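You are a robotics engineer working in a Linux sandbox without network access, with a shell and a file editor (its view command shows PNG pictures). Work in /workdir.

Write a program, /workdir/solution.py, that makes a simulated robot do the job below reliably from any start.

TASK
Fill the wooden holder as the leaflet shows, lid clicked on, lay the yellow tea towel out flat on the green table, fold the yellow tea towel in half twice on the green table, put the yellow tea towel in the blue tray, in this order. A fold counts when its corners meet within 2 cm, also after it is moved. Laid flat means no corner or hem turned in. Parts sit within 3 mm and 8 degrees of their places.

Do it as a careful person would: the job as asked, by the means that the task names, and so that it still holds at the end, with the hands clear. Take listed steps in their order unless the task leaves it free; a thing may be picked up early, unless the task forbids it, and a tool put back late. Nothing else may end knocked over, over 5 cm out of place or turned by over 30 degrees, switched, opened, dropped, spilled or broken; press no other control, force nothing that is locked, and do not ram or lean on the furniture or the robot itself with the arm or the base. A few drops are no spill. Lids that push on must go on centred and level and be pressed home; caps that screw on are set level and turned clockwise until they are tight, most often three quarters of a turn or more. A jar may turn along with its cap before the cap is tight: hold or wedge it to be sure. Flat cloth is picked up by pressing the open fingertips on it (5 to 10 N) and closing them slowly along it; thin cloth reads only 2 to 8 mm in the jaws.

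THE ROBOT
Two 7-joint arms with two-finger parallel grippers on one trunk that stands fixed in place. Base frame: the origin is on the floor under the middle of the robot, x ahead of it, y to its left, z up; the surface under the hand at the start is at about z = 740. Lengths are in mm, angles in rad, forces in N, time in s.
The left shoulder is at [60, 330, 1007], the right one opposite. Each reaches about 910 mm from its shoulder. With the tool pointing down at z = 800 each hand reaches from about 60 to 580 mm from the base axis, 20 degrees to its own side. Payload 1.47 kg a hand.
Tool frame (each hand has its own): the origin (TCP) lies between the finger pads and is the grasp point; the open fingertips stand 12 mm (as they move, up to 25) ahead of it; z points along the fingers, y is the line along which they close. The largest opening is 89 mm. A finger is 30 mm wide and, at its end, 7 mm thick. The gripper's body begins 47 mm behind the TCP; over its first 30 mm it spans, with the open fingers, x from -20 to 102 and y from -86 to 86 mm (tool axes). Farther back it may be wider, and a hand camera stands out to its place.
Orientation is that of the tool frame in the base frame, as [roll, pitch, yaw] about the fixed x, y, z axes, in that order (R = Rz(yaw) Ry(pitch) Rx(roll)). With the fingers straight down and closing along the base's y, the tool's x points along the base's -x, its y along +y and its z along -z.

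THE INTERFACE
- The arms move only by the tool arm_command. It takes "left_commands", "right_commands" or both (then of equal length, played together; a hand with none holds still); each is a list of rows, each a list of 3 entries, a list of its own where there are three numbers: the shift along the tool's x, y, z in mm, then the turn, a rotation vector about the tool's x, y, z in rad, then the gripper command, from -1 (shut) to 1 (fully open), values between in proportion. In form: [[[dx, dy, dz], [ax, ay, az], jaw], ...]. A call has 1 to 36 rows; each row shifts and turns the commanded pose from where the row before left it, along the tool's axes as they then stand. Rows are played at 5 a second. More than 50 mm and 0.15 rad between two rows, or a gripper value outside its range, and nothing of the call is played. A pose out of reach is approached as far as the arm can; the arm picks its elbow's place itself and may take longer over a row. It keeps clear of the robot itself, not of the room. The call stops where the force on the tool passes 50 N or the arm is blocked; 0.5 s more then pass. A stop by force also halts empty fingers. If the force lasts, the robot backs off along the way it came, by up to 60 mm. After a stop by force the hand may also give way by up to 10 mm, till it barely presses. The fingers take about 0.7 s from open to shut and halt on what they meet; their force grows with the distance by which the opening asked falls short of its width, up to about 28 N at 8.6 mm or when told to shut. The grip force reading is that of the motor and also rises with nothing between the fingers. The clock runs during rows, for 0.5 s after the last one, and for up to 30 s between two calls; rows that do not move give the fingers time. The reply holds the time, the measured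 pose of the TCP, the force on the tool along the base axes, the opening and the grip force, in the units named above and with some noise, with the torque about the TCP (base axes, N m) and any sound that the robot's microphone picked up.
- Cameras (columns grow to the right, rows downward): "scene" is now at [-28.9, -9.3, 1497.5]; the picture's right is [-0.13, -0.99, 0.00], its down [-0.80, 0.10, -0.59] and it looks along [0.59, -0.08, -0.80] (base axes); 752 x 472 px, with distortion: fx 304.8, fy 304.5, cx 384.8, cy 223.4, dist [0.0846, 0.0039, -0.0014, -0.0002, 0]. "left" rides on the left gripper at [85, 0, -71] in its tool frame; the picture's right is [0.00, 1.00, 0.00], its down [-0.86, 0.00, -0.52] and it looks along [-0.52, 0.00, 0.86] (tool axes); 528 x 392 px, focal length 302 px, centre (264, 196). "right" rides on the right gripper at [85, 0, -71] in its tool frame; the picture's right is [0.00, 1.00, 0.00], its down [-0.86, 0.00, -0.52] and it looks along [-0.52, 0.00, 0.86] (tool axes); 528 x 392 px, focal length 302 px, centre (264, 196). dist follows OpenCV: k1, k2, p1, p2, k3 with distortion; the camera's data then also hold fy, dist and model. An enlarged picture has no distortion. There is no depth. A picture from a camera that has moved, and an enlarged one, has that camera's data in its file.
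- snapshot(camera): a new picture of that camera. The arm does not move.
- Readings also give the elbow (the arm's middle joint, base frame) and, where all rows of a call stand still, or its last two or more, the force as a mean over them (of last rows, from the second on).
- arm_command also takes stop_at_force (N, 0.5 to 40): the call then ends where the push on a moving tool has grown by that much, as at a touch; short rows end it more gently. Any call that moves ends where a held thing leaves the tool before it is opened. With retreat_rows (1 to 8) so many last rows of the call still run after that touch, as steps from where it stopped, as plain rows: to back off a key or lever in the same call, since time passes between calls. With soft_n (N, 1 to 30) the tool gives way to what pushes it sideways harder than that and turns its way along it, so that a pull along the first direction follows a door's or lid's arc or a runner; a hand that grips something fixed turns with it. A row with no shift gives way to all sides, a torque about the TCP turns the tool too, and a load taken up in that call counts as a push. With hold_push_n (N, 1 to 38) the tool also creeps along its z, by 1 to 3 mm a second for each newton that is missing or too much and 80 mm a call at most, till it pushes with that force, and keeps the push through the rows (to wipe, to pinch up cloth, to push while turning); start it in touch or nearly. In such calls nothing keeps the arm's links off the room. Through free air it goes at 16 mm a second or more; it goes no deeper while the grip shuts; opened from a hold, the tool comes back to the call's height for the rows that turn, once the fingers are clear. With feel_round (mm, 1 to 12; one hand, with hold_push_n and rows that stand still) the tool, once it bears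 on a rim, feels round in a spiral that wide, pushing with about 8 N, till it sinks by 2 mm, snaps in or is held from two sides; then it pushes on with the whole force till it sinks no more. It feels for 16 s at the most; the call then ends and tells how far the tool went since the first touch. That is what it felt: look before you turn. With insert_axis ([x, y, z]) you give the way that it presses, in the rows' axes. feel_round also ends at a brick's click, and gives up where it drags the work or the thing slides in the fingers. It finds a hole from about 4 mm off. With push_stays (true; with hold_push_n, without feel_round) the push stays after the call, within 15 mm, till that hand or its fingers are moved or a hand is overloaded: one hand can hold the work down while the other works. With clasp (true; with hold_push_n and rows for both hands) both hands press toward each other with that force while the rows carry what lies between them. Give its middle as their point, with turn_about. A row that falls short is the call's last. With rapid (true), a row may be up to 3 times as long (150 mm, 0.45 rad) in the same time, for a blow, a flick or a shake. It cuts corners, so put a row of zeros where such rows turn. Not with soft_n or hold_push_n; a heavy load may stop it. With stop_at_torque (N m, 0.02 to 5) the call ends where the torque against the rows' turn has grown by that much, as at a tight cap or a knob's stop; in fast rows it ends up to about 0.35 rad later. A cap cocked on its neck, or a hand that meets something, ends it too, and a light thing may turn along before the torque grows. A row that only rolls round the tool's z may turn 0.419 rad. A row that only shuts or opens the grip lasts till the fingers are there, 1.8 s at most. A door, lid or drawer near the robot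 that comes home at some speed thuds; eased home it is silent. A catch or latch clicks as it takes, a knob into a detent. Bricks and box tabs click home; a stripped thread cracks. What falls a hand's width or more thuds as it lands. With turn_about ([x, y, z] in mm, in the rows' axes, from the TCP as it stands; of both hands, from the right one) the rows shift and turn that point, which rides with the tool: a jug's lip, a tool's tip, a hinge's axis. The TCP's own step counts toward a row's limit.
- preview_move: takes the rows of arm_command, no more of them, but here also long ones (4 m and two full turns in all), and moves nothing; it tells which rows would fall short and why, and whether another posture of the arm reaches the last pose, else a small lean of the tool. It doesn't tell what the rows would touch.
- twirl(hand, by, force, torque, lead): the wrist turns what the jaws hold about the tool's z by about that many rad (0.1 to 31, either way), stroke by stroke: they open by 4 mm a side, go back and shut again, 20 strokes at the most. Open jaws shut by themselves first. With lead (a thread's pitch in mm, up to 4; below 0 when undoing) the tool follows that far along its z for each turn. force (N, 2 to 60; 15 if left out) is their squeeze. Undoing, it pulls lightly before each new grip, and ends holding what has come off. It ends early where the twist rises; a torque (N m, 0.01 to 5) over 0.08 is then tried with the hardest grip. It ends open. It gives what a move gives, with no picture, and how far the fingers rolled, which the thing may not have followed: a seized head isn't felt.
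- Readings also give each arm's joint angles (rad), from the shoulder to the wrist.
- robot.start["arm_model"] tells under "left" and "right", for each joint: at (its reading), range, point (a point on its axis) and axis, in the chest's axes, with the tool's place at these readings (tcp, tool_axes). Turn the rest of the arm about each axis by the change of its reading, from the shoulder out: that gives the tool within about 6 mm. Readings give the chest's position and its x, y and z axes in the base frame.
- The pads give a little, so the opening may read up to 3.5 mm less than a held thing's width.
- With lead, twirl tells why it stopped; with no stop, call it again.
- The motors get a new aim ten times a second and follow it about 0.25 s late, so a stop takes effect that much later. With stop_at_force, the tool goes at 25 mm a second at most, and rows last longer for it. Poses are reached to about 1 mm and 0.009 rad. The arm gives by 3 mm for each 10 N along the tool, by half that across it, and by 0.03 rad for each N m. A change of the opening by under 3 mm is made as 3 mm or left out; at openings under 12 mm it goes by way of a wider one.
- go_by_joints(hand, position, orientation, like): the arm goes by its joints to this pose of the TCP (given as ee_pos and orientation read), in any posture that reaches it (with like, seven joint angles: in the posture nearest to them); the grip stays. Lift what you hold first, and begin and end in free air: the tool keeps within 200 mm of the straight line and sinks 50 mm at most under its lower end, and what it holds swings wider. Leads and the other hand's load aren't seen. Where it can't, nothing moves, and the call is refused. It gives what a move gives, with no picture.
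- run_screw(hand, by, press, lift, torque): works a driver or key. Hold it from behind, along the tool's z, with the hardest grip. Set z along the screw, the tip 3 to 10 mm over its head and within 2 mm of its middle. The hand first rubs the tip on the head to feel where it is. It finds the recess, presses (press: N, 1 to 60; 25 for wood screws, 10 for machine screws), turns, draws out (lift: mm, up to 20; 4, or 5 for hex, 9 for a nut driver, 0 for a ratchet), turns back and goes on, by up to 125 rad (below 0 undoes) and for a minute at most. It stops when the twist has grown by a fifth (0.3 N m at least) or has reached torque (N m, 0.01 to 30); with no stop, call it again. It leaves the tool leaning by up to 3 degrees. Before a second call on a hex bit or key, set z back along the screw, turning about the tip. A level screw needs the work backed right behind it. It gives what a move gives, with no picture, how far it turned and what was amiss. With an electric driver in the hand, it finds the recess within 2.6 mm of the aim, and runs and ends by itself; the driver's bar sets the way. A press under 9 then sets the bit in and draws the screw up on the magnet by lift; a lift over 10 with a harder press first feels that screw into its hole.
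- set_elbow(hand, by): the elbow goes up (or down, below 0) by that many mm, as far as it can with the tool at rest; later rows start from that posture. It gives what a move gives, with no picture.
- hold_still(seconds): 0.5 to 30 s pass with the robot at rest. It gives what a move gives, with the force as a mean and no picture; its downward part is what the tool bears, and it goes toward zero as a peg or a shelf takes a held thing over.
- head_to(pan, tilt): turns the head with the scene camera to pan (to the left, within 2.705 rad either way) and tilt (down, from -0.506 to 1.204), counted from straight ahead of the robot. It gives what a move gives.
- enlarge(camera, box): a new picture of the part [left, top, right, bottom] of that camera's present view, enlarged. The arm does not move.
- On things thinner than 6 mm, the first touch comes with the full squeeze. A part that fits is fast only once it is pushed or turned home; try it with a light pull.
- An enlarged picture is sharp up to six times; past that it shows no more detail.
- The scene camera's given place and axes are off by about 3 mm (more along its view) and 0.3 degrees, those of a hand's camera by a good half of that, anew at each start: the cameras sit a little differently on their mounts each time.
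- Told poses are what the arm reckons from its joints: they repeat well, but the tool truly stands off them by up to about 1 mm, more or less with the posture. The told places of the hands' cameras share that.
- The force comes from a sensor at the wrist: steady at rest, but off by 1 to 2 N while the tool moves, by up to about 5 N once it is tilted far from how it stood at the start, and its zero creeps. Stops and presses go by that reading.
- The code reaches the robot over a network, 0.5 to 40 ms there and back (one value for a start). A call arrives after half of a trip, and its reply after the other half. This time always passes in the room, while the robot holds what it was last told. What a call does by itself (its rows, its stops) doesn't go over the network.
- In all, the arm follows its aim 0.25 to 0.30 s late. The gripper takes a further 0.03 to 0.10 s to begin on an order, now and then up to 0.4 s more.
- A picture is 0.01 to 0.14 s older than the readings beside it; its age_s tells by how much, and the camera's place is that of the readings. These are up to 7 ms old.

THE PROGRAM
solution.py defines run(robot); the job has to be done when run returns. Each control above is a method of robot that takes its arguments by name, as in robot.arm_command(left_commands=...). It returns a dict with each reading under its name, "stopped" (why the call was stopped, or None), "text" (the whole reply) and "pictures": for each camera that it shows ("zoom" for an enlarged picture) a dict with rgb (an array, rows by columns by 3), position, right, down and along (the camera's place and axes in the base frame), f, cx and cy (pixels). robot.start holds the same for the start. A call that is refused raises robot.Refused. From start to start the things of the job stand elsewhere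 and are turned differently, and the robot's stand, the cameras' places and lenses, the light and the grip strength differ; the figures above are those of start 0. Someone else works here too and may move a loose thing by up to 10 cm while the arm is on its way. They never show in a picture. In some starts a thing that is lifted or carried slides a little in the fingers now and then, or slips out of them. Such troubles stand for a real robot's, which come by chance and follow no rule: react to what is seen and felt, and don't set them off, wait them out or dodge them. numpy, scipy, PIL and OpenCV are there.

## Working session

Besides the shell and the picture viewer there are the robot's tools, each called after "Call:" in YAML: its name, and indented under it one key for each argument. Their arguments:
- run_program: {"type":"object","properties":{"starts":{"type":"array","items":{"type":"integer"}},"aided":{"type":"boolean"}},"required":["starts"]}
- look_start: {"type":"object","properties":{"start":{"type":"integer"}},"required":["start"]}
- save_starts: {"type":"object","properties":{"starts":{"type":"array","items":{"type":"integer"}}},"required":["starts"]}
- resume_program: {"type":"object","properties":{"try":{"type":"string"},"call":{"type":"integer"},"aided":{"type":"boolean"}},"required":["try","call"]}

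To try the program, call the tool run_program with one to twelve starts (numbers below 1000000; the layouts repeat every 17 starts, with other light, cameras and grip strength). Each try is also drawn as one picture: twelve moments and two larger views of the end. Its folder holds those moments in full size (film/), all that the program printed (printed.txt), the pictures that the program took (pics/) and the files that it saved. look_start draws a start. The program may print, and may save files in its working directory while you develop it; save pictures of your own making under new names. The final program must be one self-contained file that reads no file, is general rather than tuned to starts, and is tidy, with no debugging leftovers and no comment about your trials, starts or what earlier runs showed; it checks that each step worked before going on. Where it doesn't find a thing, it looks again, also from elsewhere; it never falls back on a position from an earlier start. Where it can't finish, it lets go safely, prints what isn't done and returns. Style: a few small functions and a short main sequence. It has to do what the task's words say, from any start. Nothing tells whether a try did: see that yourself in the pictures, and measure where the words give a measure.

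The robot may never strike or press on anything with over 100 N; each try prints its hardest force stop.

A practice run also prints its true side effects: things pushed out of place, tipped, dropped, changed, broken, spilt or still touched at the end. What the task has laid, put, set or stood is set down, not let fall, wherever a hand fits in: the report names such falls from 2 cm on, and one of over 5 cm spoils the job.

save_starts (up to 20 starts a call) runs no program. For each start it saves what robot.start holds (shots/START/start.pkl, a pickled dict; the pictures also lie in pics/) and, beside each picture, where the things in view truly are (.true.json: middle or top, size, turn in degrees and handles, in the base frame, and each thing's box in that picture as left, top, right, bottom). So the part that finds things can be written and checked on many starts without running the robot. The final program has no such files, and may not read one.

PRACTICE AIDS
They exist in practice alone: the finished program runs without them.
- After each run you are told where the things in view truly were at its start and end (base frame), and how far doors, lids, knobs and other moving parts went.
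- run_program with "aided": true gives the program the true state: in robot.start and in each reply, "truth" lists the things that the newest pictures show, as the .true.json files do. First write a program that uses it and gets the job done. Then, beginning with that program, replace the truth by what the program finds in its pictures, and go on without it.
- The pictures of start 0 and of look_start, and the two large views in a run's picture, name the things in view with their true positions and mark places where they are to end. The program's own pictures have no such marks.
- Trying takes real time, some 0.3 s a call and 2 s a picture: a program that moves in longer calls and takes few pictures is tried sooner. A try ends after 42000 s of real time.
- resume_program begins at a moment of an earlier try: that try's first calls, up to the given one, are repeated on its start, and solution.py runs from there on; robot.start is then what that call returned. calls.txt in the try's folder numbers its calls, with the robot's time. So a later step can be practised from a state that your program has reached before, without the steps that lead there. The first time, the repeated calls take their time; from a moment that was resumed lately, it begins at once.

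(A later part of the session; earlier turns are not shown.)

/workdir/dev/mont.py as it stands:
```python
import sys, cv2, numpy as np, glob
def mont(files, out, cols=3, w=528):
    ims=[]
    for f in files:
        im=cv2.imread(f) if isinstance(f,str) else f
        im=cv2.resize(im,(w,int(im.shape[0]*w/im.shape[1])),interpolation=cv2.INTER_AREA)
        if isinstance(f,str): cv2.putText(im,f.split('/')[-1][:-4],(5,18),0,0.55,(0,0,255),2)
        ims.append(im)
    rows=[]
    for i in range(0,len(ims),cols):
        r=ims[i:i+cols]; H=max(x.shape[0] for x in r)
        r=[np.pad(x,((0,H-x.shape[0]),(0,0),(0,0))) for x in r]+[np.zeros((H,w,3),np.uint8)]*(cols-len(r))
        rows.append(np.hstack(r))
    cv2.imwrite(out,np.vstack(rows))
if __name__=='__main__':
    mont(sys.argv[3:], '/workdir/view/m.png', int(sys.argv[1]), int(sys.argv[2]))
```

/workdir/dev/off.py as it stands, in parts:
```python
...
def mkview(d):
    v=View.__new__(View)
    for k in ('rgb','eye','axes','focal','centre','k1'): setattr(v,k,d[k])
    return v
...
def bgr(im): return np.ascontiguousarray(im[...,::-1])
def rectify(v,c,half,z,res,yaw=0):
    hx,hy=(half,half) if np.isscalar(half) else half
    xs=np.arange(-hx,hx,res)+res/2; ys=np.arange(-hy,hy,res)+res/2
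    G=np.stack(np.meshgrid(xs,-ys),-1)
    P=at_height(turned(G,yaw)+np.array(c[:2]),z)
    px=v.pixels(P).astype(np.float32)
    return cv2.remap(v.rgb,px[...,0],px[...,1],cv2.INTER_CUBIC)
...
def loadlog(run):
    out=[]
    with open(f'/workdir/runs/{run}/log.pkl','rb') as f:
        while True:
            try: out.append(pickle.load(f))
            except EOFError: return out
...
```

Call:
run_program:
  starts: [0,1,3,5,8,12,13,14]
  aided: true

```text
start 0: the program ran to its end; ended at 67 s after 56 calls; force stops 0; side effects: none; picture: runs/008_start0/film.png
truly, at the start (base frame, mm): wooden holder middle [677.0, 350.0, 769.0], turned 92.0 degrees; large pastry ring middle [560.0, 301.0, 748.0], turned 103.0 degrees; medium pastry ring middle [438.0, 254.0, 748.0], turned -90.0 degrees; small pastry ring middle [553.0, 500.0, 748.0], turned -46.0 degrees; tiny pastry ring middle [488.0, 334.0, 748.0], turned 146.0 degrees; round cake stamp middle [470.0, 419.0, 765.0], turned -35.0 degrees; square cake stamp middle [625.0, 127.0, 765.0], turned 79.0 degrees; triangular cake stamp middle [478.0, 477.0, 765.0], turned 80.0 degrees; oblong cake stamp middle [435.0, 347.0, 765.0], turned 64.0 degrees; dye pot middle [578.0, 381.0, 755.0], turned -71.0 degrees; dye pot lid middle [553.0, 166.0, 746.0], turned 74.0 degrees; yellow tea towel middle [661.0, -109.0, 762.0], its own corners [[556.0, -128.0, 741.0], [653.0, -205.0, 741.0], [801.0, -85.0, 741.0], [674.0, 2.0, 766.0]], 20% lying open; green table top [715.0, -50.0, 740.0], turned -90.0 degrees; tray top [600.0, -458.0, 744.0], turned -81.0 degrees
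truly, at the end (base frame, mm): wooden holder middle [677.0, 351.0, 769.0], turned 92.0 degrees; large pastry ring middle [679.0, 272.0, 766.0], turned 100.0 degrees; medium pastry ring middle [679.0, 272.0, 776.0], turned -86.0 degrees; small pastry ring middle [553.0, 500.0, 748.0], turned -46.0 degrees; tiny pastry ring middle [488.0, 334.0, 748.0], turned 146.0 degrees; round cake stamp middle [470.0, 419.0, 765.0], turned -35.0 degrees; square cake stamp middle [625.0, 127.0, 765.0], turned 79.0 degrees; triangular cake stamp middle [478.0, 477.0, 765.0], turned 80.0 degrees; oblong cake stamp middle [435.0, 347.0, 765.0], turned 64.0 degrees; dye pot middle [578.0, 381.0, 755.0], turned -71.0 degrees; dye pot lid middle [553.0, 166.0, 746.0], turned 74.0 degrees; yellow tea towel middle [661.0, -109.0, 762.0], its own corners [[556.0, -128.0, 741.0], [653.0, -205.0, 741.0], [801.0, -85.0, 741.0], [674.0, 2.0, 766.0]], 20% lying open; green table top [715.0, -50.0, 740.0], turned -90.0 degrees; tray top [600.0, -458.0, 744.0], turned -81.0 degrees; blue tray middle [600.0, -458.0, 752.0], turned -81.0 degrees
the medium ring is nowhere to be seen

start 1: the program ran to its end; ended at 442 s after 279 calls; force stops 0; side effects: ms triangular is still touched; picture: runs/008_start1/film.png
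truly, at the start (base frame, mm): wooden holder middle [656.0, 262.0, 769.0], turned -85.0 degrees; large pastry ring middle [508.0, 341.0, 748.0], turned -175.0 degrees; medium pastry ring middle [394.0, 538.0, 748.0], turned 17.0 degrees; small pastry ring middle [486.0, 130.0, 748.0], turned 95.0 degrees; tiny pastry ring middle [547.0, 471.0, 748.0], turned 55.0 degrees; round cake stamp middle [461.0, 425.0, 765.0], turned 66.0 degrees; square cake stamp middle [559.0, 185.0, 765.0], turned 27.0 degrees; triangular cake stamp middle [427.0, 334.0, 765.0], turned -67.0 degrees; oblong cake stamp middle [418.0, 231.0, 765.0], turned 119.0 degrees; dye pot middle [356.0, 446.0, 755.0], turned 173.0 degrees; dye pot lid middle [505.0, 551.0, 746.0], turned 38.0 degrees; yellow tea towel middle [574.0, -35.0, 758.0], its own corners [[475.0, -40.0, 741.0], [525.0, -146.0, 755.0], [757.0, 0.0, 741.0], [674.0, 132.0, 743.0]], 32% lying open; green table top [665.0, 0.0, 740.0], turned -90.0 degrees; tray top [617.0, -296.0, 744.0], turned -106.0 degrees; blue tray middle [617.0, -296.0, 752.0], turned -106.0 degrees; holder leaflet middle [851.0, 328.0, 873.0], turned -85.0 degrees
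truly, at the end (base frame, mm): wooden holder middle [655.0, 254.0, 769.0], turned -83.0 degrees; large pastry ring middle [647.0, 332.0, 766.0], turned -173.0 degrees; medium pastry ring middle [647.0, 332.0, 776.0], turned -11.0 degrees; small pastry ring middle [647.0, 332.0, 786.0], turned 124.0 degrees; tiny pastry ring middle [646.0, 332.0, 796.0], turned 37.0 degrees; round cake stamp middle [628.0, 270.0, 775.0], turned 52.0 degrees; square cake stamp middle [679.0, 275.0, 775.0], turned 7.0 degrees; triangular cake stamp middle [643.0, 227.0, 807.0], turned -84.0 degrees; oblong cake stamp middle [684.0, 226.0, 778.0], turned 97.0 degrees; dye pot middle [356.0, 446.0, 755.0], turned 173.0 degrees; dye pot lid middle [505.0, 551.0, 746.0], turned 38.0 degrees; yellow tea towel middle [574.0, -35.0, 758.0], its own corners [[475.0, -40.0, 741.0], [525.0, -146.0, 755.0], [757.0, 0.0, 741.0], [674.0, 132.0, 743.0]], 32% lying open; tray top [617.0, -296.0, 744.0], turned -106.0 degrees; holder leaflet middle [851.0, 328.0, 873.0], turned -85.0 degrees
the triangular stamp does not go into its seat

start 3: the program ran to its end; ended at 271 s after 269 calls; force stops 0; side effects: ms lid is still touched; picture: runs/008_start3/film.png
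truly, at the start (base frame, mm): wooden holder middle [616.0, 383.0, 769.0], turned -88.0 degrees; large pastry ring middle [535.0, 178.0, 748.0], turned 67.0 degrees; medium pastry ring middle [455.0, 448.0, 748.0], turned 98.0 degrees; small pastry ring middle [446.0, 347.0, 748.0], turned -110.0 degrees; tiny pastry ring middle [418.0, 45.0, 748.0], turned -39.0 degrees; round cake stamp middle [367.0, 176.0, 765.0], turned 137.0 degrees; square cake stamp middle [359.0, 238.0, 765.0], turned -94.0 degrees; triangular cake stamp middle [361.0, 501.0, 765.0], turned 8.0 degrees; oblong cake stamp middle [356.0, 353.0, 765.0], turned 80.0 degrees; dye pot middle [342.0, 431.0, 755.0], turned -58.0 degrees; dye pot lid middle [288.0, 270.0, 746.0], turned -104.0 degrees; yellow tea towel middle [490.0, -31.0, 759.0], its own corners [[401.0, -83.0, 741.0], [493.0, -152.0, 749.0], [631.0, 34.0, 741.0], [475.0, 99.0, 741.0]], 27% lying open; green table top [615.0, -50.0, 740.0], turned -90.0 degrees; tray top [488.0, -502.0, 744.0], turned -84.0 degrees
truly, at the end (base frame, mm): wooden holder middle [616.0, 383.0, 769.0], turned -88.0 degrees; large pastry ring middle [614.0, 461.0, 766.0], turned 97.0 degrees; medium pastry ring middle [614.0, 461.0, 776.0], turned 95.0 degrees; small pastry ring middle [614.0, 461.0, 786.0], turned -99.0 degrees; tiny pastry ring middle [614.0, 461.0, 796.0], turned 14.0 degrees; round cake stamp middle [590.0, 400.0, 775.0], turned 172.0 degrees; square cake stamp middle [641.0, 402.0, 775.0], turned -87.0 degrees; triangular cake stamp middle [589.0, 352.0, 775.0], turned 32.0 degrees; oblong cake stamp middle [642.0, 350.0, 775.0], turned 92.0 degrees; dye pot middle [620.0, 297.0, 765.0], turned -81.0 degrees; dye pot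 lid middle [614.0, 383.0, 932.0], turned -85.0 degrees; yellow tea towel middle [490.0, -30.0, 759.0], its own corners [[401.0, -83.0, 741.0], [493.0, -152.0, 750.0], [632.0, 34.0, 741.0], [477.0, 103.0, 741.0]], 27% lying open; green table top [615.0, -50.0, 740.0], turned -90.0 degrees; tray top [488.0, -502.0, 744.0], turned -84.0 degrees; holder leaflet middle [810.0, 294.0, 873.0], turned -83.0 degrees; blue tray middle [488.0, -502.0, 752.0], turned -84.0 degrees
the holder does not keep its place

start 5: the program ran to its end; ended at 55 s after 57 calls; force stops 0; side effects: ms large is still touched; picture: runs/008_start5/film.png
truly, at the start (base frame, mm): wooden holder middle [706.0, 272.0, 769.0], turned 99.0 degrees; large pastry ring middle [528.0, 387.0, 748.0], turned 176.0 degrees; medium pastry ring middle [651.0, 471.0, 748.0], turned 173.0 degrees; small pastry ring middle [582.0, 307.0, 748.0], turned -101.0 degrees; tiny pastry ring middle [450.0, 218.0, 748.0], turned 157.0 degrees; round cake stamp middle [514.0, 96.0, 765.0], turned -100.0 degrees; square cake stamp middle [575.0, 144.0, 765.0], turned 46.0 degrees; triangular cake stamp middle [581.0, 561.0, 765.0], turned 177.0 degrees; oblong cake stamp middle [516.0, 255.0, 765.0], turned -97.0 degrees; dye pot middle [493.0, 536.0, 755.0], turned 156.0 degrees; dye pot lid middle [470.0, 466.0, 746.0], turned -72.0 degrees; yellow tea towel middle [628.0, -58.0, 761.0], its own corners [[529.0, -99.0, 741.0], [639.0, -159.0, 757.0], [762.0, 2.0, 741.0], [639.0, 66.0, 741.0]], 24% lying open; green table top [765.0, 0.0, 740.0], turned -90.0 degrees; tray top [744.0, -426.0, 744.0], turned -87.0 degrees; holder leaflet middle [929.0, 340.0, 873.0], turned -84.0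 degrees
truly, at the end (base frame, mm): wooden holder middle [706.0, 272.0, 769.0], turned 99.0 degrees; large pastry ring middle [706.0, 273.0, 932.0], turned 164.0 degrees; medium pastry ring middle [651.0, 471.0, 748.0], turned 173.0 degrees; small pastry ring middle [582.0, 307.0, 748.0], turned -101.0 degrees; tiny pastry ring middle [450.0, 218.0, 748.0], turned 157.0 degrees; round cake stamp middle [514.0, 96.0, 765.0], turned -100.0 degrees; square cake stamp middle [575.0, 144.0, 765.0], turned 46.0 degrees; triangular cake stamp middle [581.0, 561.0, 765.0], turned 177.0 degrees; oblong cake stamp middle [516.0, 255.0, 765.0], turned -97.0 degrees; dye pot middle [493.0, 536.0, 755.0], turned 156.0 degrees; dye pot lid middle [470.0, 466.0, 746.0], turned -72.0 degrees; yellow tea towel middle [628.0, -58.0, 761.0], its own corners [[529.0, -99.0, 741.0], [639.0, -159.0, 757.0], [762.0, 2.0, 741.0], [639.0, 66.0, 741.0]], 24% lying open; green table top [765.0, 0.0, 740.0], turned -90.0 degrees; tray top [744.0, -426.0, 744.0], turned -87.0 degrees; holder leaflet middle [929.0, 340.0, 873.0], turned -84.0 degrees
the holder does not keep its place

start 8: the program ran to its end; ended at 481 s after 371 calls; force stops 0; side effects: none; picture: runs/008_start8/film.png
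truly, at the start (base frame, mm): wooden holder middle [565.0, 370.0, 769.0], turned -90.0 degrees; large pastry ring middle [379.0, 271.0, 748.0], turned 50.0 degrees; medium pastry ring middle [356.0, 401.0, 748.0], turned -91.0 degrees; small pastry ring middle [365.0, 555.0, 748.0], turned -169.0 degrees; tiny pastry ring middle [476.0, 177.0, 748.0], turned 175.0 degrees; round cake stamp middle [469.0, 481.0, 765.0], turned 125.0 degrees; square cake stamp middle [653.0, 383.0, 765.0], turned 33.0 degrees; triangular cake stamp middle [411.0, 473.0, 765.0], turned 47.0 degrees; oblong cake stamp middle [473.0, 260.0, 765.0], turned 93.0 degrees; dye pot middle [347.0, 135.0, 755.0], turned 138.0 degrees; dye pot lid middle [292.0, 378.0, 746.0], turned -77.0 degrees; yellow tea towel middle [497.0, 26.0, 760.0], its own corners [[402.0, -21.0, 741.0], [492.0, -75.0, 741.0], [636.0, 61.0, 741.0], [470.0, 130.0, 741.0]], 26% lying open; green table top [615.0, 0.0, 740.0], turned -90.0 degrees; tray top [496.0, -304.0, 744.0], turned -82.0 degrees; blue tray middle [496.0, -304.0, 752.0], turned -82.0 degrees
truly, at the end (base frame, mm): wooden holder middle [563.0, 370.0, 769.0], turned -91.0 degrees; large pastry ring middle [565.0, 448.0, 766.0], turned 72.0 degrees; medium pastry ring middle [565.0, 448.0, 776.0], turned -91.0 degrees; small pastry ring middle [565.0, 448.0, 786.0], turned 166.0 degrees; tiny pastry ring middle [564.0, 447.0, 796.0], turned -135.0 degrees; round cake stamp middle [537.0, 389.0, 775.0], turned 110.0 degrees; square cake stamp middle [589.0, 388.0, 775.0], turned -1.0 degrees; triangular cake stamp middle [532.0, 341.0, 775.0], turned 29.0 degrees; oblong cake stamp middle [587.0, 335.0, 775.0], turned 90.0 degrees; dye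 pot middle [562.0, 284.0, 765.0], turned 168.0 degrees; dye pot lid middle [562.0, 284.0, 781.0], turned -92.0 degrees; yellow tea towel middle [355.0, 61.0, 741.0], its own corners [[477.0, -78.0, 743.0], [301.0, -63.0, 755.0], [249.0, 262.0, 679.0], [500.0, 264.0, 747.0]], 63% lying open; green table top [615.0, 0.0, 740.0], turned -90.0 degrees; tray top [496.0, -304.0, 744.0], turned -82.0 degrees; blue tray middle [496.0, -304.0, 752.0], turned -82.0 degrees

start 12: the program ran to its end; ended at 476 s after 332 calls; force stops 1, the hardest at 68 N; side effects: none; picture: runs/008_start12/film.png
truly, at the start (base frame, mm): wooden holder middle [622.0, 407.0, 769.0], turned -92.0 degrees; large pastry ring middle [601.0, 165.0, 748.0], turned -37.0 degrees; medium pastry ring middle [486.0, 443.0, 748.0], turned 132.0 degrees; small pastry ring middle [409.0, 252.0, 748.0], turned 3.0 degrees; tiny pastry ring middle [369.0, 382.0, 748.0], turned 63.0 degrees; round cake stamp middle [550.0, 249.0, 765.0], turned -3.0 degrees; square cake stamp middle [477.0, 322.0, 765.0], turned -129.0 degrees; triangular cake stamp middle [412.0, 483.0, 765.0], turned -152.0 degrees; oblong cake stamp middle [480.0, 149.0, 765.0], turned -132.0 degrees; dye pot middle [407.0, 105.0, 755.0], turned -101.0 degrees; dye pot lid middle [496.0, 236.0, 746.0], turned 88.0 degrees; yellow tea towel middle [550.0, -89.0, 760.0], its own corners [[467.0, -149.0, 741.0], [586.0, -192.0, 764.0], [685.0, -18.0, 747.0], [508.0, 10.0, 741.0]], 23% lying open; green table top [665.0, -50.0, 740.0], turned -90.0 degrees; tray top [630.0, -363.0, 744.0], turned -73.0 degrees
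truly, at the end (base frame, mm): wooden holder middle [618.0, 404.0, 769.0], turned -93.0 degrees; large pastry ring middle [623.0, 483.0, 766.0], turned -6.0 degrees; medium pastry ring middle [623.0, 483.0, 776.0], turned 132.0 degrees; small pastry ring middle [623.0, 482.0, 786.0], turned 30.0 degrees; tiny pastry ring middle [623.0, 482.0, 796.0], turned 70.0 degrees; round cake stamp middle [595.0, 424.0, 775.0], turned -2.0 degrees; square cake stamp middle [644.0, 421.0, 775.0], turned -94.0 degrees; triangular cake stamp middle [586.0, 368.0, 775.0], turned 148.0 degrees; oblong cake stamp middle [642.0, 369.0, 775.0], turned -92.0 degrees; dye pot middle [614.0, 318.0, 765.0], turned -70.0 degrees; dye pot lid middle [614.0, 318.0, 781.0], turned 100.0 degrees; yellow tea towel middle [471.0, -262.0, 763.0], its own corners [[591.0, -166.0, 745.0], [583.0, -261.0, 761.0], [548.0, -287.0, 747.0], [550.0, -263.0, 794.0]], 21% lying open; green table top [665.0, -50.0, 740.0], turned -90.0 degrees; tray top [630.0, -363.0, 744.0], turned -73.0 degrees

start 13: the program ran to its end; ended at 65 s after 58 calls; force stops 0; side effects: none; picture: runs/008_start13/film.png
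truly, at the start (base frame, mm): wooden holder middle [575.0, 172.0, 769.0], turned -92.0 degrees; large pastry ring middle [336.0, 275.0, 748.0], turned 72.0 degrees; medium pastry ring middle [525.0, 387.0, 748.0], turned -121.0 degrees; small pastry ring middle [417.0, 167.0, 748.0], turned -6.0 degrees; tiny pastry ring middle [307.0, 21.0, 748.0], turned -160.0 degrees; round cake stamp middle [404.0, 232.0, 765.0], turned 107.0 degrees; square cake stamp middle [472.0, 242.0, 765.0], turned 146.0 degrees; triangular cake stamp middle [478.0, 134.0, 765.0], turned 110.0 degrees; oblong cake stamp middle [453.0, 80.0, 765.0], turned -33.0 degrees; dye pot middle [354.0, 393.0, 755.0], turned -160.0 degrees; dye pot lid middle [445.0, 350.0, 746.0], turned 121.0 degrees; yellow tea towel middle [535.0, -128.0, 759.0], its own corners [[452.0, -205.0, 741.0], [564.0, -243.0, 741.0], [671.0, -49.0, 743.0], [504.0, 4.0, 741.0]], 30% lying open; green table top [615.0, -100.0, 740.0], turned -90.0 degrees; tray top [546.0, -438.0, 744.0], turned -91.0 degrees; blue tray middle [546.0, -438.0, 752.0], turned -91.0 degrees
truly, at the end (base frame, mm): wooden holder middle [575.0, 172.0, 769.0], turned -92.0 degrees; large pastry ring middle [577.0, 250.0, 766.0], turned 74.0 degrees; medium pastry ring middle [546.0, 302.0, 759.0], turned -131.0 degrees; small pastry ring middle [417.0, 167.0, 748.0], turned -6.0 degrees; tiny pastry ring middle [307.0, 21.0, 748.0], turned -160.0 degrees; round cake stamp middle [404.0, 232.0, 765.0], turned 107.0 degrees; square cake stamp middle [472.0, 242.0, 765.0], turned 146.0 degrees; triangular cake stamp middle [478.0, 134.0, 765.0], turned 110.0 degrees; oblong cake stamp middle [453.0, 80.0, 765.0], turned -33.0 degrees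; dye pot middle [354.0, 393.0, 755.0], turned -160.0 degrees; dye pot lid middle [445.0, 350.0, 746.0], turned 121.0 degrees; yellow tea towel middle [535.0, -128.0, 759.0], its own corners [[452.0, -205.0, 741.0], [564.0, -243.0, 741.0], [671.0, -49.0, 743.0], [504.0, 4.0, 741.0]], 30% lying open; green table top [615.0, -100.0, 740.0], turned -90.0 degrees; tray top [546.0, -438.0, 744.0], turned -91.0 degrees; blue tray middle [546.0, -438.0, 752.0], turned -91.0 degrees
the medium ring is nowhere to be seen

start 14: the program ran to its end; ended at 314 s after 255 calls; force stops 0; side effects: none; picture: runs/008_start14/film.png
truly, at the start (base frame, mm): wooden holder middle [684.0, 386.0, 769.0], turned -90.0 degrees; large pastry ring middle [432.0, 34.0, 748.0], turned 30.0 degrees; medium pastry ring middle [626.0, 139.0, 748.0], turned -53.0 degrees; small pastry ring middle [415.0, 147.0, 748.0], turned 141.0 degrees; tiny pastry ring middle [561.0, 416.0, 748.0], turned -170.0 degrees; round cake stamp middle [550.0, 491.0, 765.0], turned 56.0 degrees; square cake stamp middle [518.0, 170.0, 765.0], turned -93.0 degrees; triangular cake stamp middle [391.0, 252.0, 765.0], turned -90.0 degrees; oblong cake stamp middle [559.0, 268.0, 765.0], turned -130.0 degrees; dye pot middle [585.0, 345.0, 755.0], turned 0.0 degrees; dye pot lid middle [483.0, 286.0, 746.0], turned 12.0 degrees; yellow tea towel middle [629.0, -91.0, 760.0], its own corners [[531.0, -128.0, 741.0], [621.0, -206.0, 754.0], [764.0, -40.0, 741.0], [644.0, 44.0, 741.0]], 26% lying open; green table top [715.0, -50.0, 740.0], turned -90.0 degrees; tray top [556.0, -425.0, 744.0], turned -89.0 degrees; blue tray middle [556.0, -425.0, 752.0], turned -89.0 degrees
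truly, at the end (base frame, mm): wooden holder middle [682.0, 388.0, 769.0], turned -92.0 degrees; large pastry ring middle [684.0, 465.0, 766.0], turned 79.0 degrees; medium pastry ring middle [685.0, 466.0, 776.0], turned -23.0 degrees; small pastry ring middle [684.0, 466.0, 786.0], turned 179.0 degrees; tiny pastry ring middle [684.0, 466.0, 796.0], turned -168.0 degrees; round cake stamp middle [657.0, 407.0, 775.0], turned 43.0 degrees; square cake stamp middle [708.0, 405.0, 775.0], turned -92.0 degrees; triangular cake stamp middle [657.0, 356.0, 775.0], turned -91.0 degrees; oblong cake stamp middle [706.0, 353.0, 775.0], turned -89.0 degrees; dye pot middle [680.0, 300.0, 765.0], turned -4.0 degrees; dye pot lid middle [679.0, 340.0, 771.0], turned 159.0 degrees; yellow tea towel middle [629.0, -91.0, 760.0], its own corners [[531.0, -128.0, 741.0], [621.0, -206.0, 754.0], [764.0, -40.0, 741.0], [644.0, 44.0, 741.0]], 26% lying open; green table top [715.0, -50.0, 740.0], turned -90.0 degrees; tray top [556.0, -425.0, 744.0], turned -89.0 degrees; blue tray middle [556.0, -425.0, 752.0], turned -89.0 degrees
the holder is nowhere to be seen
```

```bash
cd /workdir/runs; for s in 8 12; do echo == $s; sed -n '/PART1/,$p' 008_start$s/notes.txt | cut -c1-220; done
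```

```text
== 8
[291 343s] PART1 DONE real 468.45
[292 343s] start [[402.0, -21.0, 741.0], [492.0, -75.0, 741.0], [636.0, 61.0, 741.0], [470.0, 130.0, 741.0]] 0.26 815.0
[298 360s] pinched l [477.3, 100.6, 767.4] [-1.29, 0.0, -0.01] F=[-1.0, 0.4, 6.6] w=0.0 
[300 362s] hanging [[402.0, -21.0, 741.0], [492.0, -75.0, 741.0], [636.0, 63.0, 741.0], [468.0, 166.0, 741.0]] 0.29 813.0
[306 374s] tip laid [[402.0, -21.0, 741.0], [492.0, -75.0, 741.0], [636.0, 63.0, 741.0], [468.0, 166.0, 741.0]] 0.29 813.0
[306 374s] tip [451.68 -81.81] [-0.  1.]
[310 383s] pinched 3.6s r [452.5, -59.2, 769.0] [1.57, 0.01, 0.01] F=[0.1, -0.2, 7.9] w=3.7 
[311 384s] widths [3.7]
[317 393s] hanging [[384.0, 83.0, 1164.0], [427.0, 46.0, 1266.0], [442.0, 56.0, 970.0], [432.0, 98.0, 956.0]] 0.1 1323.0
[322 402s] tip laid [[393.0, -168.0, 742.0], [399.0, -267.0, 815.0], [417.0, 37.0, 741.0], [449.0, 77.0, 741.0]] 0.32 860.0
[322 402s] tip [448.68  77.  ] [ 0. -1.]
[326 411s] pinched 3.3s l [451.0, 54.4, 766.6] [-1.56, 0.01, -0.0] F=[0.1, 0.4, 6.9] w=9.2 
[327 413s] widths [2.3]
[330 418s] stretched True 438.11 [ 0.  -4.5  0.3] [-0.2  4.5 -0.6]
[331 418s] diagonal [[477.0, -85.0, 888.0], [474.0, -179.0, 1022.0], [503.0, 108.0, 823.0], [459.0, 297.0, 1032.0]] 0.18 1071.0
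[334 423s] triangle [[450.0, -82.0, 742.0], [306.0, -181.0, 742.0], [539.0, 143.0, 741.0], [284.0, 299.0, 741.0]] 0.52 777.0
[341 432s] released [[452.0, -85.0, 742.0], [323.0, -198.0, 742.0], [547.0, 137.0, 741.0], [265.0, 280.0, 741.0]] 0.59 777.0
[342 432s] sides [171.49 402.99 316.19 410.12]
[349 447s] pinched 7.3s r [327.1, -175.4, 767.8] [1.45, 0.0, 0.0] F=[-0.4, 0.4, 7.3] w=7.6 
[350 448s] widths [2.8]
[357 458s] pinched 2.3s l [529.2, 124.3, 766.4] [0.55, 0.0, 0.0] F=[-1.2, -0.1, 7.0] w=2.3 
[358 460s] widths [2.3]
[360 466s] stretched True 351.31 [-0.2 -2.7  0.2] [ 0.4  3.1 -0.3]
[361 466s] edge [[500.0, -81.0, 905.0], [453.0, -113.0, 1107.0], [484.0, 244.0, 1119.0], [431.0, 263.0, 847.0]] 0.14 1142.0
[370 481s] flat [[477.0, -78.0, 743.0], [301.0, -63.0, 755.0], [249.0, 262.0, 679.0], [500.0, 264.0, 747.0]] 0.63 788.0
[370 481s] sides [177.05 337.79 260.06 342.8 ]
[371 481s] real 1099.33
== 12
[252 322s] PART1 DONE real 485.04
[253 322s] start [[467.0, -149.0, 741.0], [586.0, -192.0, 764.0], [685.0, -18.0, 747.0], [508.0, 10.0, 741.0]] 0.23 802.0
[259 340s] pinched l [518.0, -20.5, 770.3] [-1.1, 0.0, -0.0] F=[1.4, 0.2, 7.1] w=7.6 
[261 344s] hanging [[407.0, -34.0, 989.0], [493.0, -1.0, 861.0], [526.0, -93.0, 984.0], [448.0, -31.0, 1262.0]] 0.12 1305.0
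[266 353s] tip laid [[403.0, 133.0, 741.0], [466.0, 28.0, 742.0], [492.0, 117.0, 749.0], [421.0, 255.0, 928.0]] 0.19 947.0
[266 353s] tip [464.34  32.  ] [-0.35  0.94]
[270 366s] pinched 7.6s r [457.9, 54.2, 768.9] [1.93, 0.0, 0.01] F=[-0.1, -0.2, 7.2] w=5.5 
[271 367s] widths [3.2]
[277 378s] hanging [[451.0, 104.0, 1147.0], [427.0, 48.0, 1186.0], [466.0, 38.0, 1199.0], [509.0, 56.0, 1044.0]] 0.12 1316.0
[282 387s] tip laid [[442.0, -105.0, 764.0], [410.0, -143.0, 741.0], [413.0, -169.0, 741.0], [466.0, -66.0, 763.0]] 0.21 801.0
[282 387s] tip [483.84  -8.5 ] [-0.59 -0.81]
[286 401s] pinched 7.5s l [472.2, -27.7, 766.9] [-2.2, 0.0, -0.0] F=[0.1, 0.0, 6.9] w=2.8 
[287 402s] widths [2.8]
[290 407s] stretched True 425.1 [ 0.3 -0.3  0.1] [ 0.1 -0.7 -0.8]
[291 407s] diagonal [[516.0, 260.0, 904.0], [411.0, 140.0, 903.0], [487.0, 181.0, 741.0], [544.0, 289.0, 842.0]] 0.15 1067.0
[294 412s] triangle [[381.0, 351.0, 741.0], [483.0, 181.0, 741.0], [510.0, 295.0, 741.0], [560.0, 314.0, 742.0]] 0.3 796.0
[301 421s] released [[380.0, 351.0, 741.0], [483.0, 180.0, 741.0], [512.0, 296.0, 741.0], [561.0, 321.0, 744.0]] 0.31 795.0
[302 421s] sides [199.62 119.57  55.09 183.49]
[309 438s] pinched 7.8s r [477.2, 201.8, 769.4] [1.9, 0.01, 0.0] F=[1.2, -0.1, 6.2] w=5.3 
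[310 439s] widths [2.1]
[317 448s] pinched 2.9s l [405.9, 340.0, 797.6] [-0.97, 0.04, -0.03] F=[2.2, 2.1, 1.9] w=0.0 
[318 449s] widths [0.0]
[321 462s] stretched False 619.8 [ 0.  -0.4  0.6] [ 0.1 -0.9 -0.9]
[322 462s] edge [[536.0, -191.0, 831.0], [558.0, -249.0, 867.0], [561.0, -294.0, 907.0], [606.0, -281.0, 927.0]] 0.12 1130.0
[331 476s] flat [[591.0, -166.0, 745.0], [583.0, -261.0, 761.0], [548.0, -287.0, 747.0], [550.0, -263.0, 794.0]] 0.21 798.0
[331 476s] sides [ 96.67  45.79  52.81 116.15]
[332 476s] real 1229.15
```

```bash
cd /workdir; python3 dev/mont.py 4 470 $(ls runs/008_start8/pics/*.png | tail -22 | grep -v "scene" ); ls runs/008_start8/pics/*.png | tail -22 | xargs -n1 basename | tr '\n' ' '
```

```text
338_zoom.png 342_right.png 343_scene.png 349_right.png 354_scene.png 355_zoom.png 358_left.png 359_scene.png 365_left.png 368_scene.png 369_zoom.png 371_scene.png 378_scene.png 379_zoom.png 381_right.png 382_right.png 389_left.png 390_left.png 399_scene.png 400_zoom.png 408_scene.png 409_zoom.png 
```

View /workdir/view/m.png

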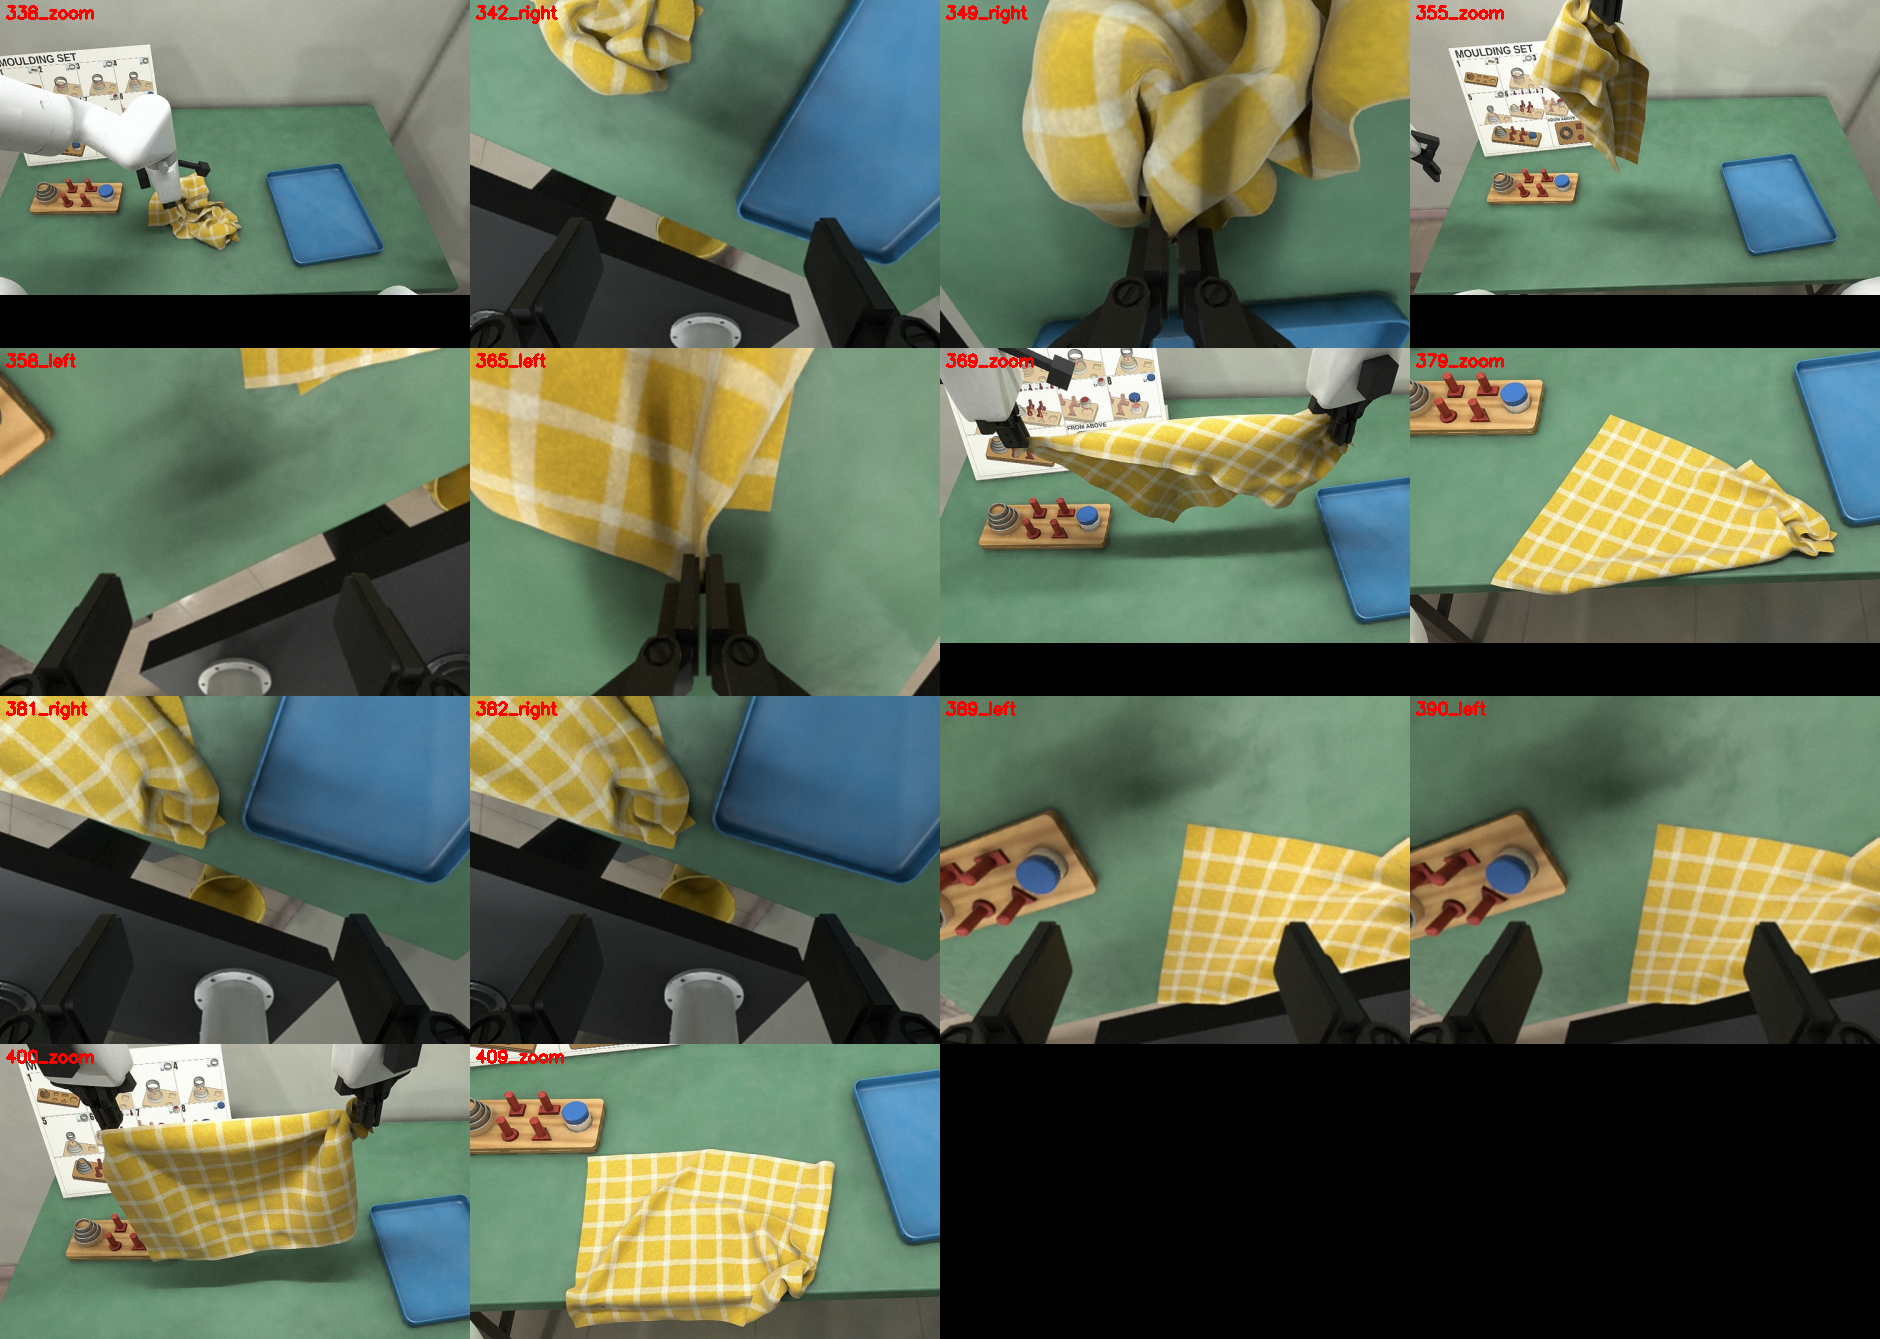

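```bash
cd /workdir; python3 dev/mont.py 4 400 $(ls runs/008_start12/pics/*.png | tail -24 | grep -v "scene" | head -8); grep -n "" runs/008_start12/calls.txt | sed -n '284,292p' | cut -c1-250; cat > dev/m7.py <<'E'
from off import *
log=loadlog('008_start8')
d=[d for d in log if d['tag']=='released zoom'][0]; v=mkview(d)
im=rectify(v,(420,50),(200,300),742,0.6)
cv2.imwrite('/workdir/view/a.png',bgr(im))
E
cd dev; python3 m7.py
```

```text
284:284 391.8 s arm_command
285:285 393.4 s arm_command
286:286 400.9 s arm_command
287:287 402.2 s arm_command
288:288 402.2 s snapshot
289:289 405.8 s arm_command
290:290 407.0 s arm_command
291:291 407.0 s snapshot
292:292 407.0 s enlarge
```

View /workdir/view/m.png

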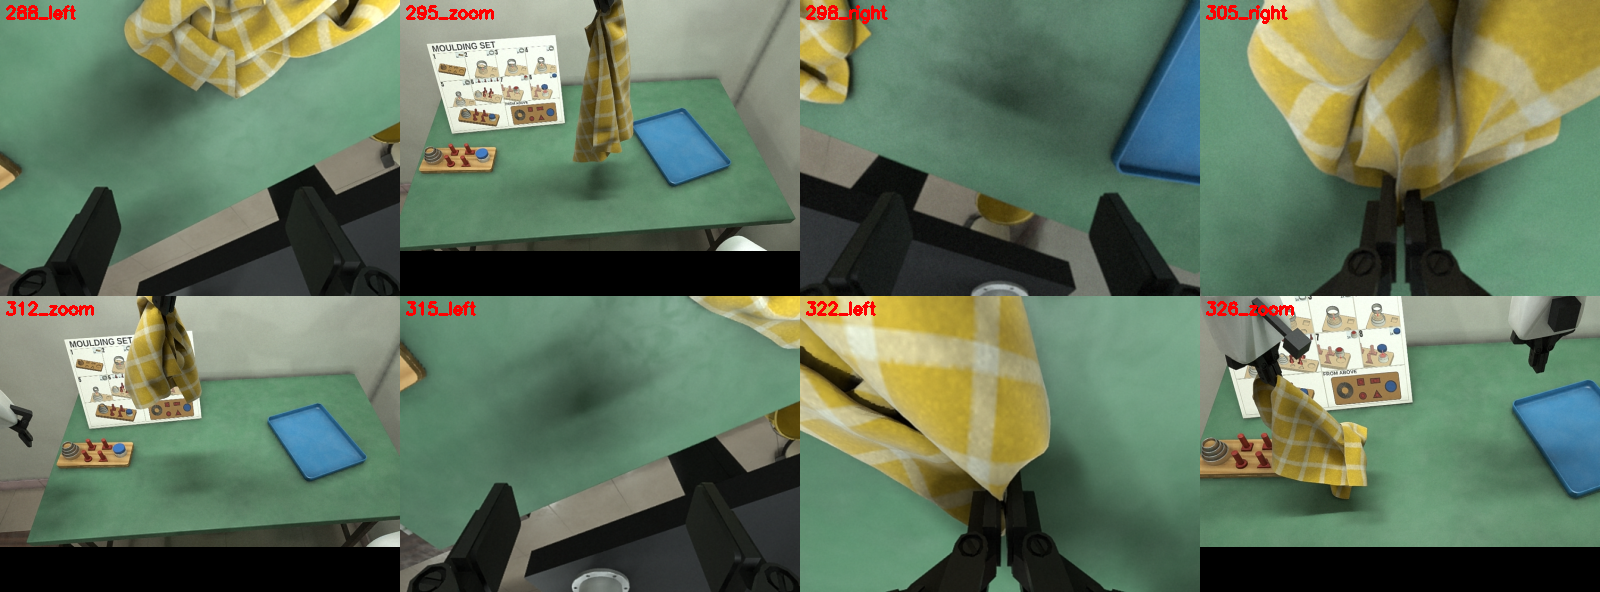

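View /workdir/view/a.png

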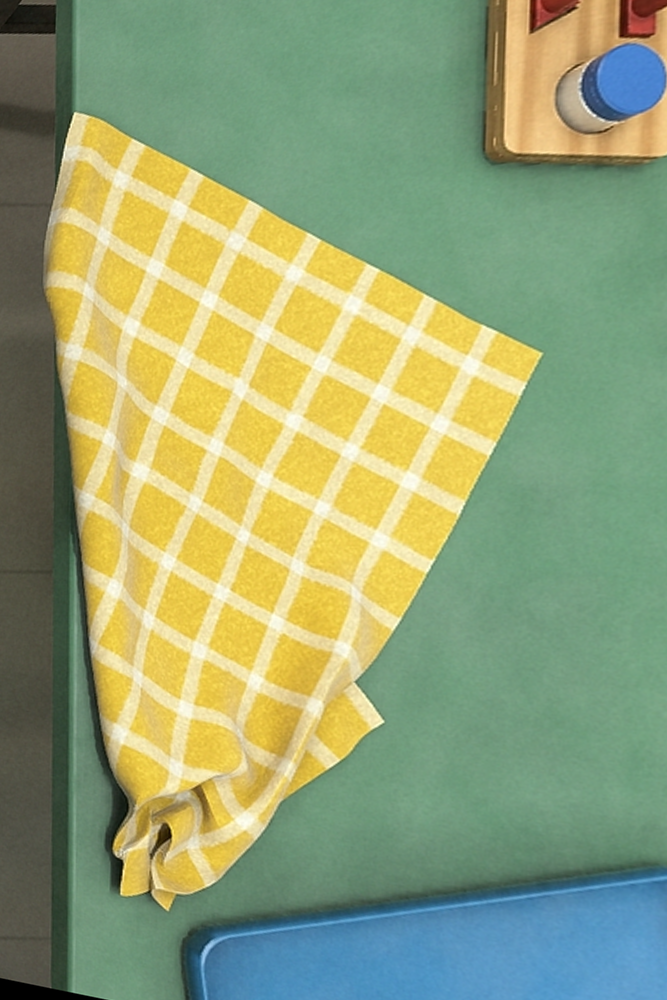

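```bash
cd /workdir/runs; for s in 0 13; do echo == $s; sed -n '8,22p' 008_start$s/notes.txt | cut -c1-150; done; echo == 5; head -9 008_start5/notes.txt | cut -c1-150; echo == 3; grep -A5 "inspect lid" 008_start3/notes.txt | cut -c1-150; echo == 14;  grep -A12 "inspect lid" 008_start14/notes.txt | cut -c1-250; echo == 1; grep -A26 "inspect triang" 008_start1/notes.txt | cut -c1-330
```

```text
== 0
[33 38s] pregrasp [ 1.42 -1.07  0.    0.  ] 0.55 [-0.2 -0.   0. ]
[38 45s] SLIPPED 38.9
[41 48s] nothing at [436.14 254.08] medium ring
[43 50s] nothing at [542.26 297.75] medium ring
[56 67s] TROUBLE the medium ring is nowhere to be seen
== 13
[33 38s] pregrasp [1.28 0.23 0.   0.  ] 0.42 [ 0.12 -0.   -0.  ]
[38 44s] SLIPPED 38.9
[43 48s] nothing at [544.43 304.95] medium ring
[45 50s] nothing at [327.   277.25] medium ring
[58 65s] TROUBLE the medium ring is nowhere to be seen
== 5
[8 13s] holder [696.16 268.42 740.     1.74   0.     0.  ] [706.27 273.61 740.     1.74   0.     0.  ]
[11 15s] inspect large ring [527.73 387.25 739.89   0.  ] 0.98
[13 17s] pregrasp [ 0.01 -0.11  0.    0.  ] 0.81 [ 0.12 -0.   -0.  ]
[20 25s] compare part [ 0.27 -0.56  0.17  0.   -0.47  0.99] 0.58 holder [ 0.81 -0.48  0.17  0.93] 0.49
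[24 28s] compare part [-0.15  0.89 -0.17  0.    0.9  -0.81] 0.52 holder [ 0.3  -0.12  0.22  0.47] 0.37
[27 31s] holder [707.08 273.13 740.17   1.75   0.     0.  ] [706.19 273.32 740.     1.74   0.     0.  ]
[30 33s] compare part [-0.01 -0.53  0.29  0.   -0.79  0.79] 0.57 holder [ 0.81 -0.01  0.33  0.92] 0.47
[34 36s] compare part [ 1.24  0.66  0.68  0.    0.65 -2.07] 0.46 holder [ 0.69 -0.54  0.02  0.58] 0.34
[37 38s] holder [707.   273.31 740.33   1.75   0.     0.  ] [706.19 273.59 740.     1.74   0.     0.  ]
== 3
[203 221s] inspect lid [288.19 270.61 736.77   0.  ] 0.96
[205 222s] pregrasp [ 0.69 -0.65  0.    0.  ] 0.48 [-0.25 -0.    0.  ]
[212 231s] compare part [-0.68  0.12 -2.54  0.    0.88 -0.52] 0.98 holder [ 0.19  0.27  0.34 -0.21] 0.99
[216 233s] compare part [-0.14  0.02  0.06  0.    0.1  -0.08] 0.98 holder [-0.45 -1.42 -3.03  2.06] 0.4
[219 236s] holder [616.87 383.53 737.8    4.75   0.     0.  ] [617.37 382.51 740.     1.61   0.     0.  ]
[222 238s] compare part [-0.27  0.17  0.11  0.   -0.2   0.08] 0.96 holder [-0.9   0.77 -2.26  0.21] 0.95
== 14
[212 272s] inspect lid [482.99 285.01 741.42   0.  ] 0.97
[214 273s] pregrasp [0. 0. 0. 0.] 0.0 [-0.11 -0.    0.  ]
[220 277s] inspect lid [542.45 213.   741.36   0.  ] 0.98
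[222 279s] pregrasp [-1.7   0.36  0.    0.  ] 0.83 [-0.24 -0.    0.  ]
[229 287s] compare part [ 0.88 -0.48  1.3   0.    0.25 -0.12] 1.0 holder [ 0.01  0.09 -0.69 -0.23] 0.97
[233 290s] compare part [0.11 0.12 0.43 0.   0.55 0.08] 1.0 holder [-0.02 -0.9  -0.06  2.02] 0.44
[236 292s] holder [682.29 387.11 741.63   4.69   0.     0.  ] None
[241 298s] holder [675.66 391.97 740.     1.55   0.     0.  ] None
[242 298s] SOUND ['heard: thud']
[247 304s] holder [682.24 388.13 740.     1.55   0.     0.  ] None
[251 309s] holder [681.18 337.61 740.     1.55   0.     0.  ] None
[255 314s] TROUBLE the holder is nowhere to be seen
== 1
[218 321s] inspect triangular stamp [424.12 333.53 740.72   0.92] 1.0
[220 323s] pregrasp [0. 0. 0. 0.] 0.0 [ 0.01 -0.   -0.  ]
[223 325s] nothing at [424.12 333.53] triangular stamp
[229 330s] inspect triangular stamp [480.5  344.49 740.63   0.92] 1.0
[231 332s] pregrasp [-0.77  0.21  0.   -0.01] 0.98 [ 0.03 -0.   -0.  ]
[238 340s] compare part [ 0.66  0.39  0.07 -9.2   0.23 -0.62] 1.0 holder [-2.38  4.77 -0.04 -0.86] 0.85
[242 343s] compare part [-2.28 -1.52 -0.65  1.42 -1.57 -2.11] 0.88 holder [0.16 0.54 0.38 0.03] 0.79
[244 346s] down [-0.33 -0.07  5.11]
[245 364s] FELT [2.19 1.37 4.6 ] 
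[249 366s] compare part [ 1.72  1.89  1.31 -1.23  1.14  2.28] 1.0 holder [-0.55 -3.82 -0.58  0.07] 0.87
[253 369s] compare part [-2.22 -1.59 -0.62  0.99 -1.55 -2.02] 0.9 holder [ 0.18  0.31 -0.08  0.02] 0.82
[255 372s] down [-0.57  0.18  5.54]
[256 390s] FELT [-1.74 -2.97  4.74] 
[260 392s] compare part [ 1.93  1.62  1.36 -0.87  1.59  2.38] 1.0 holder [-1.49 -6.7   0.25 -0.06] 0.88
[264 394s] compare part [-2.18 -1.68 -0.42  0.88 -1.62 -1.91] 0.9 holder [ 0.22  0.21  0.42 -0.01] 0.82
[266 398s] down [-0.26  0.16  4.9 ]
[267 415s] FELT [2.26 1.15 4.39] 
[271 417s] compare part [ 1.88  1.39  1.28 -0.82  1.39  1.53] 1.0 holder [-1.34 -5.77 -0.61 -0.02] 0.87
[275 420s] compare part [-1.89 -1.63 -0.77  0.84 -1.9  -1.86] 0.89 holder [0.34 0.37 0.19 0.03] 0.81
[277 424s] down [-0.07 -0.13  5.01]
[278 441s] FELT [2.53 0.69 4.61] 
[279 442s] TROUBLE the triangular stamp does not go into its seat
```

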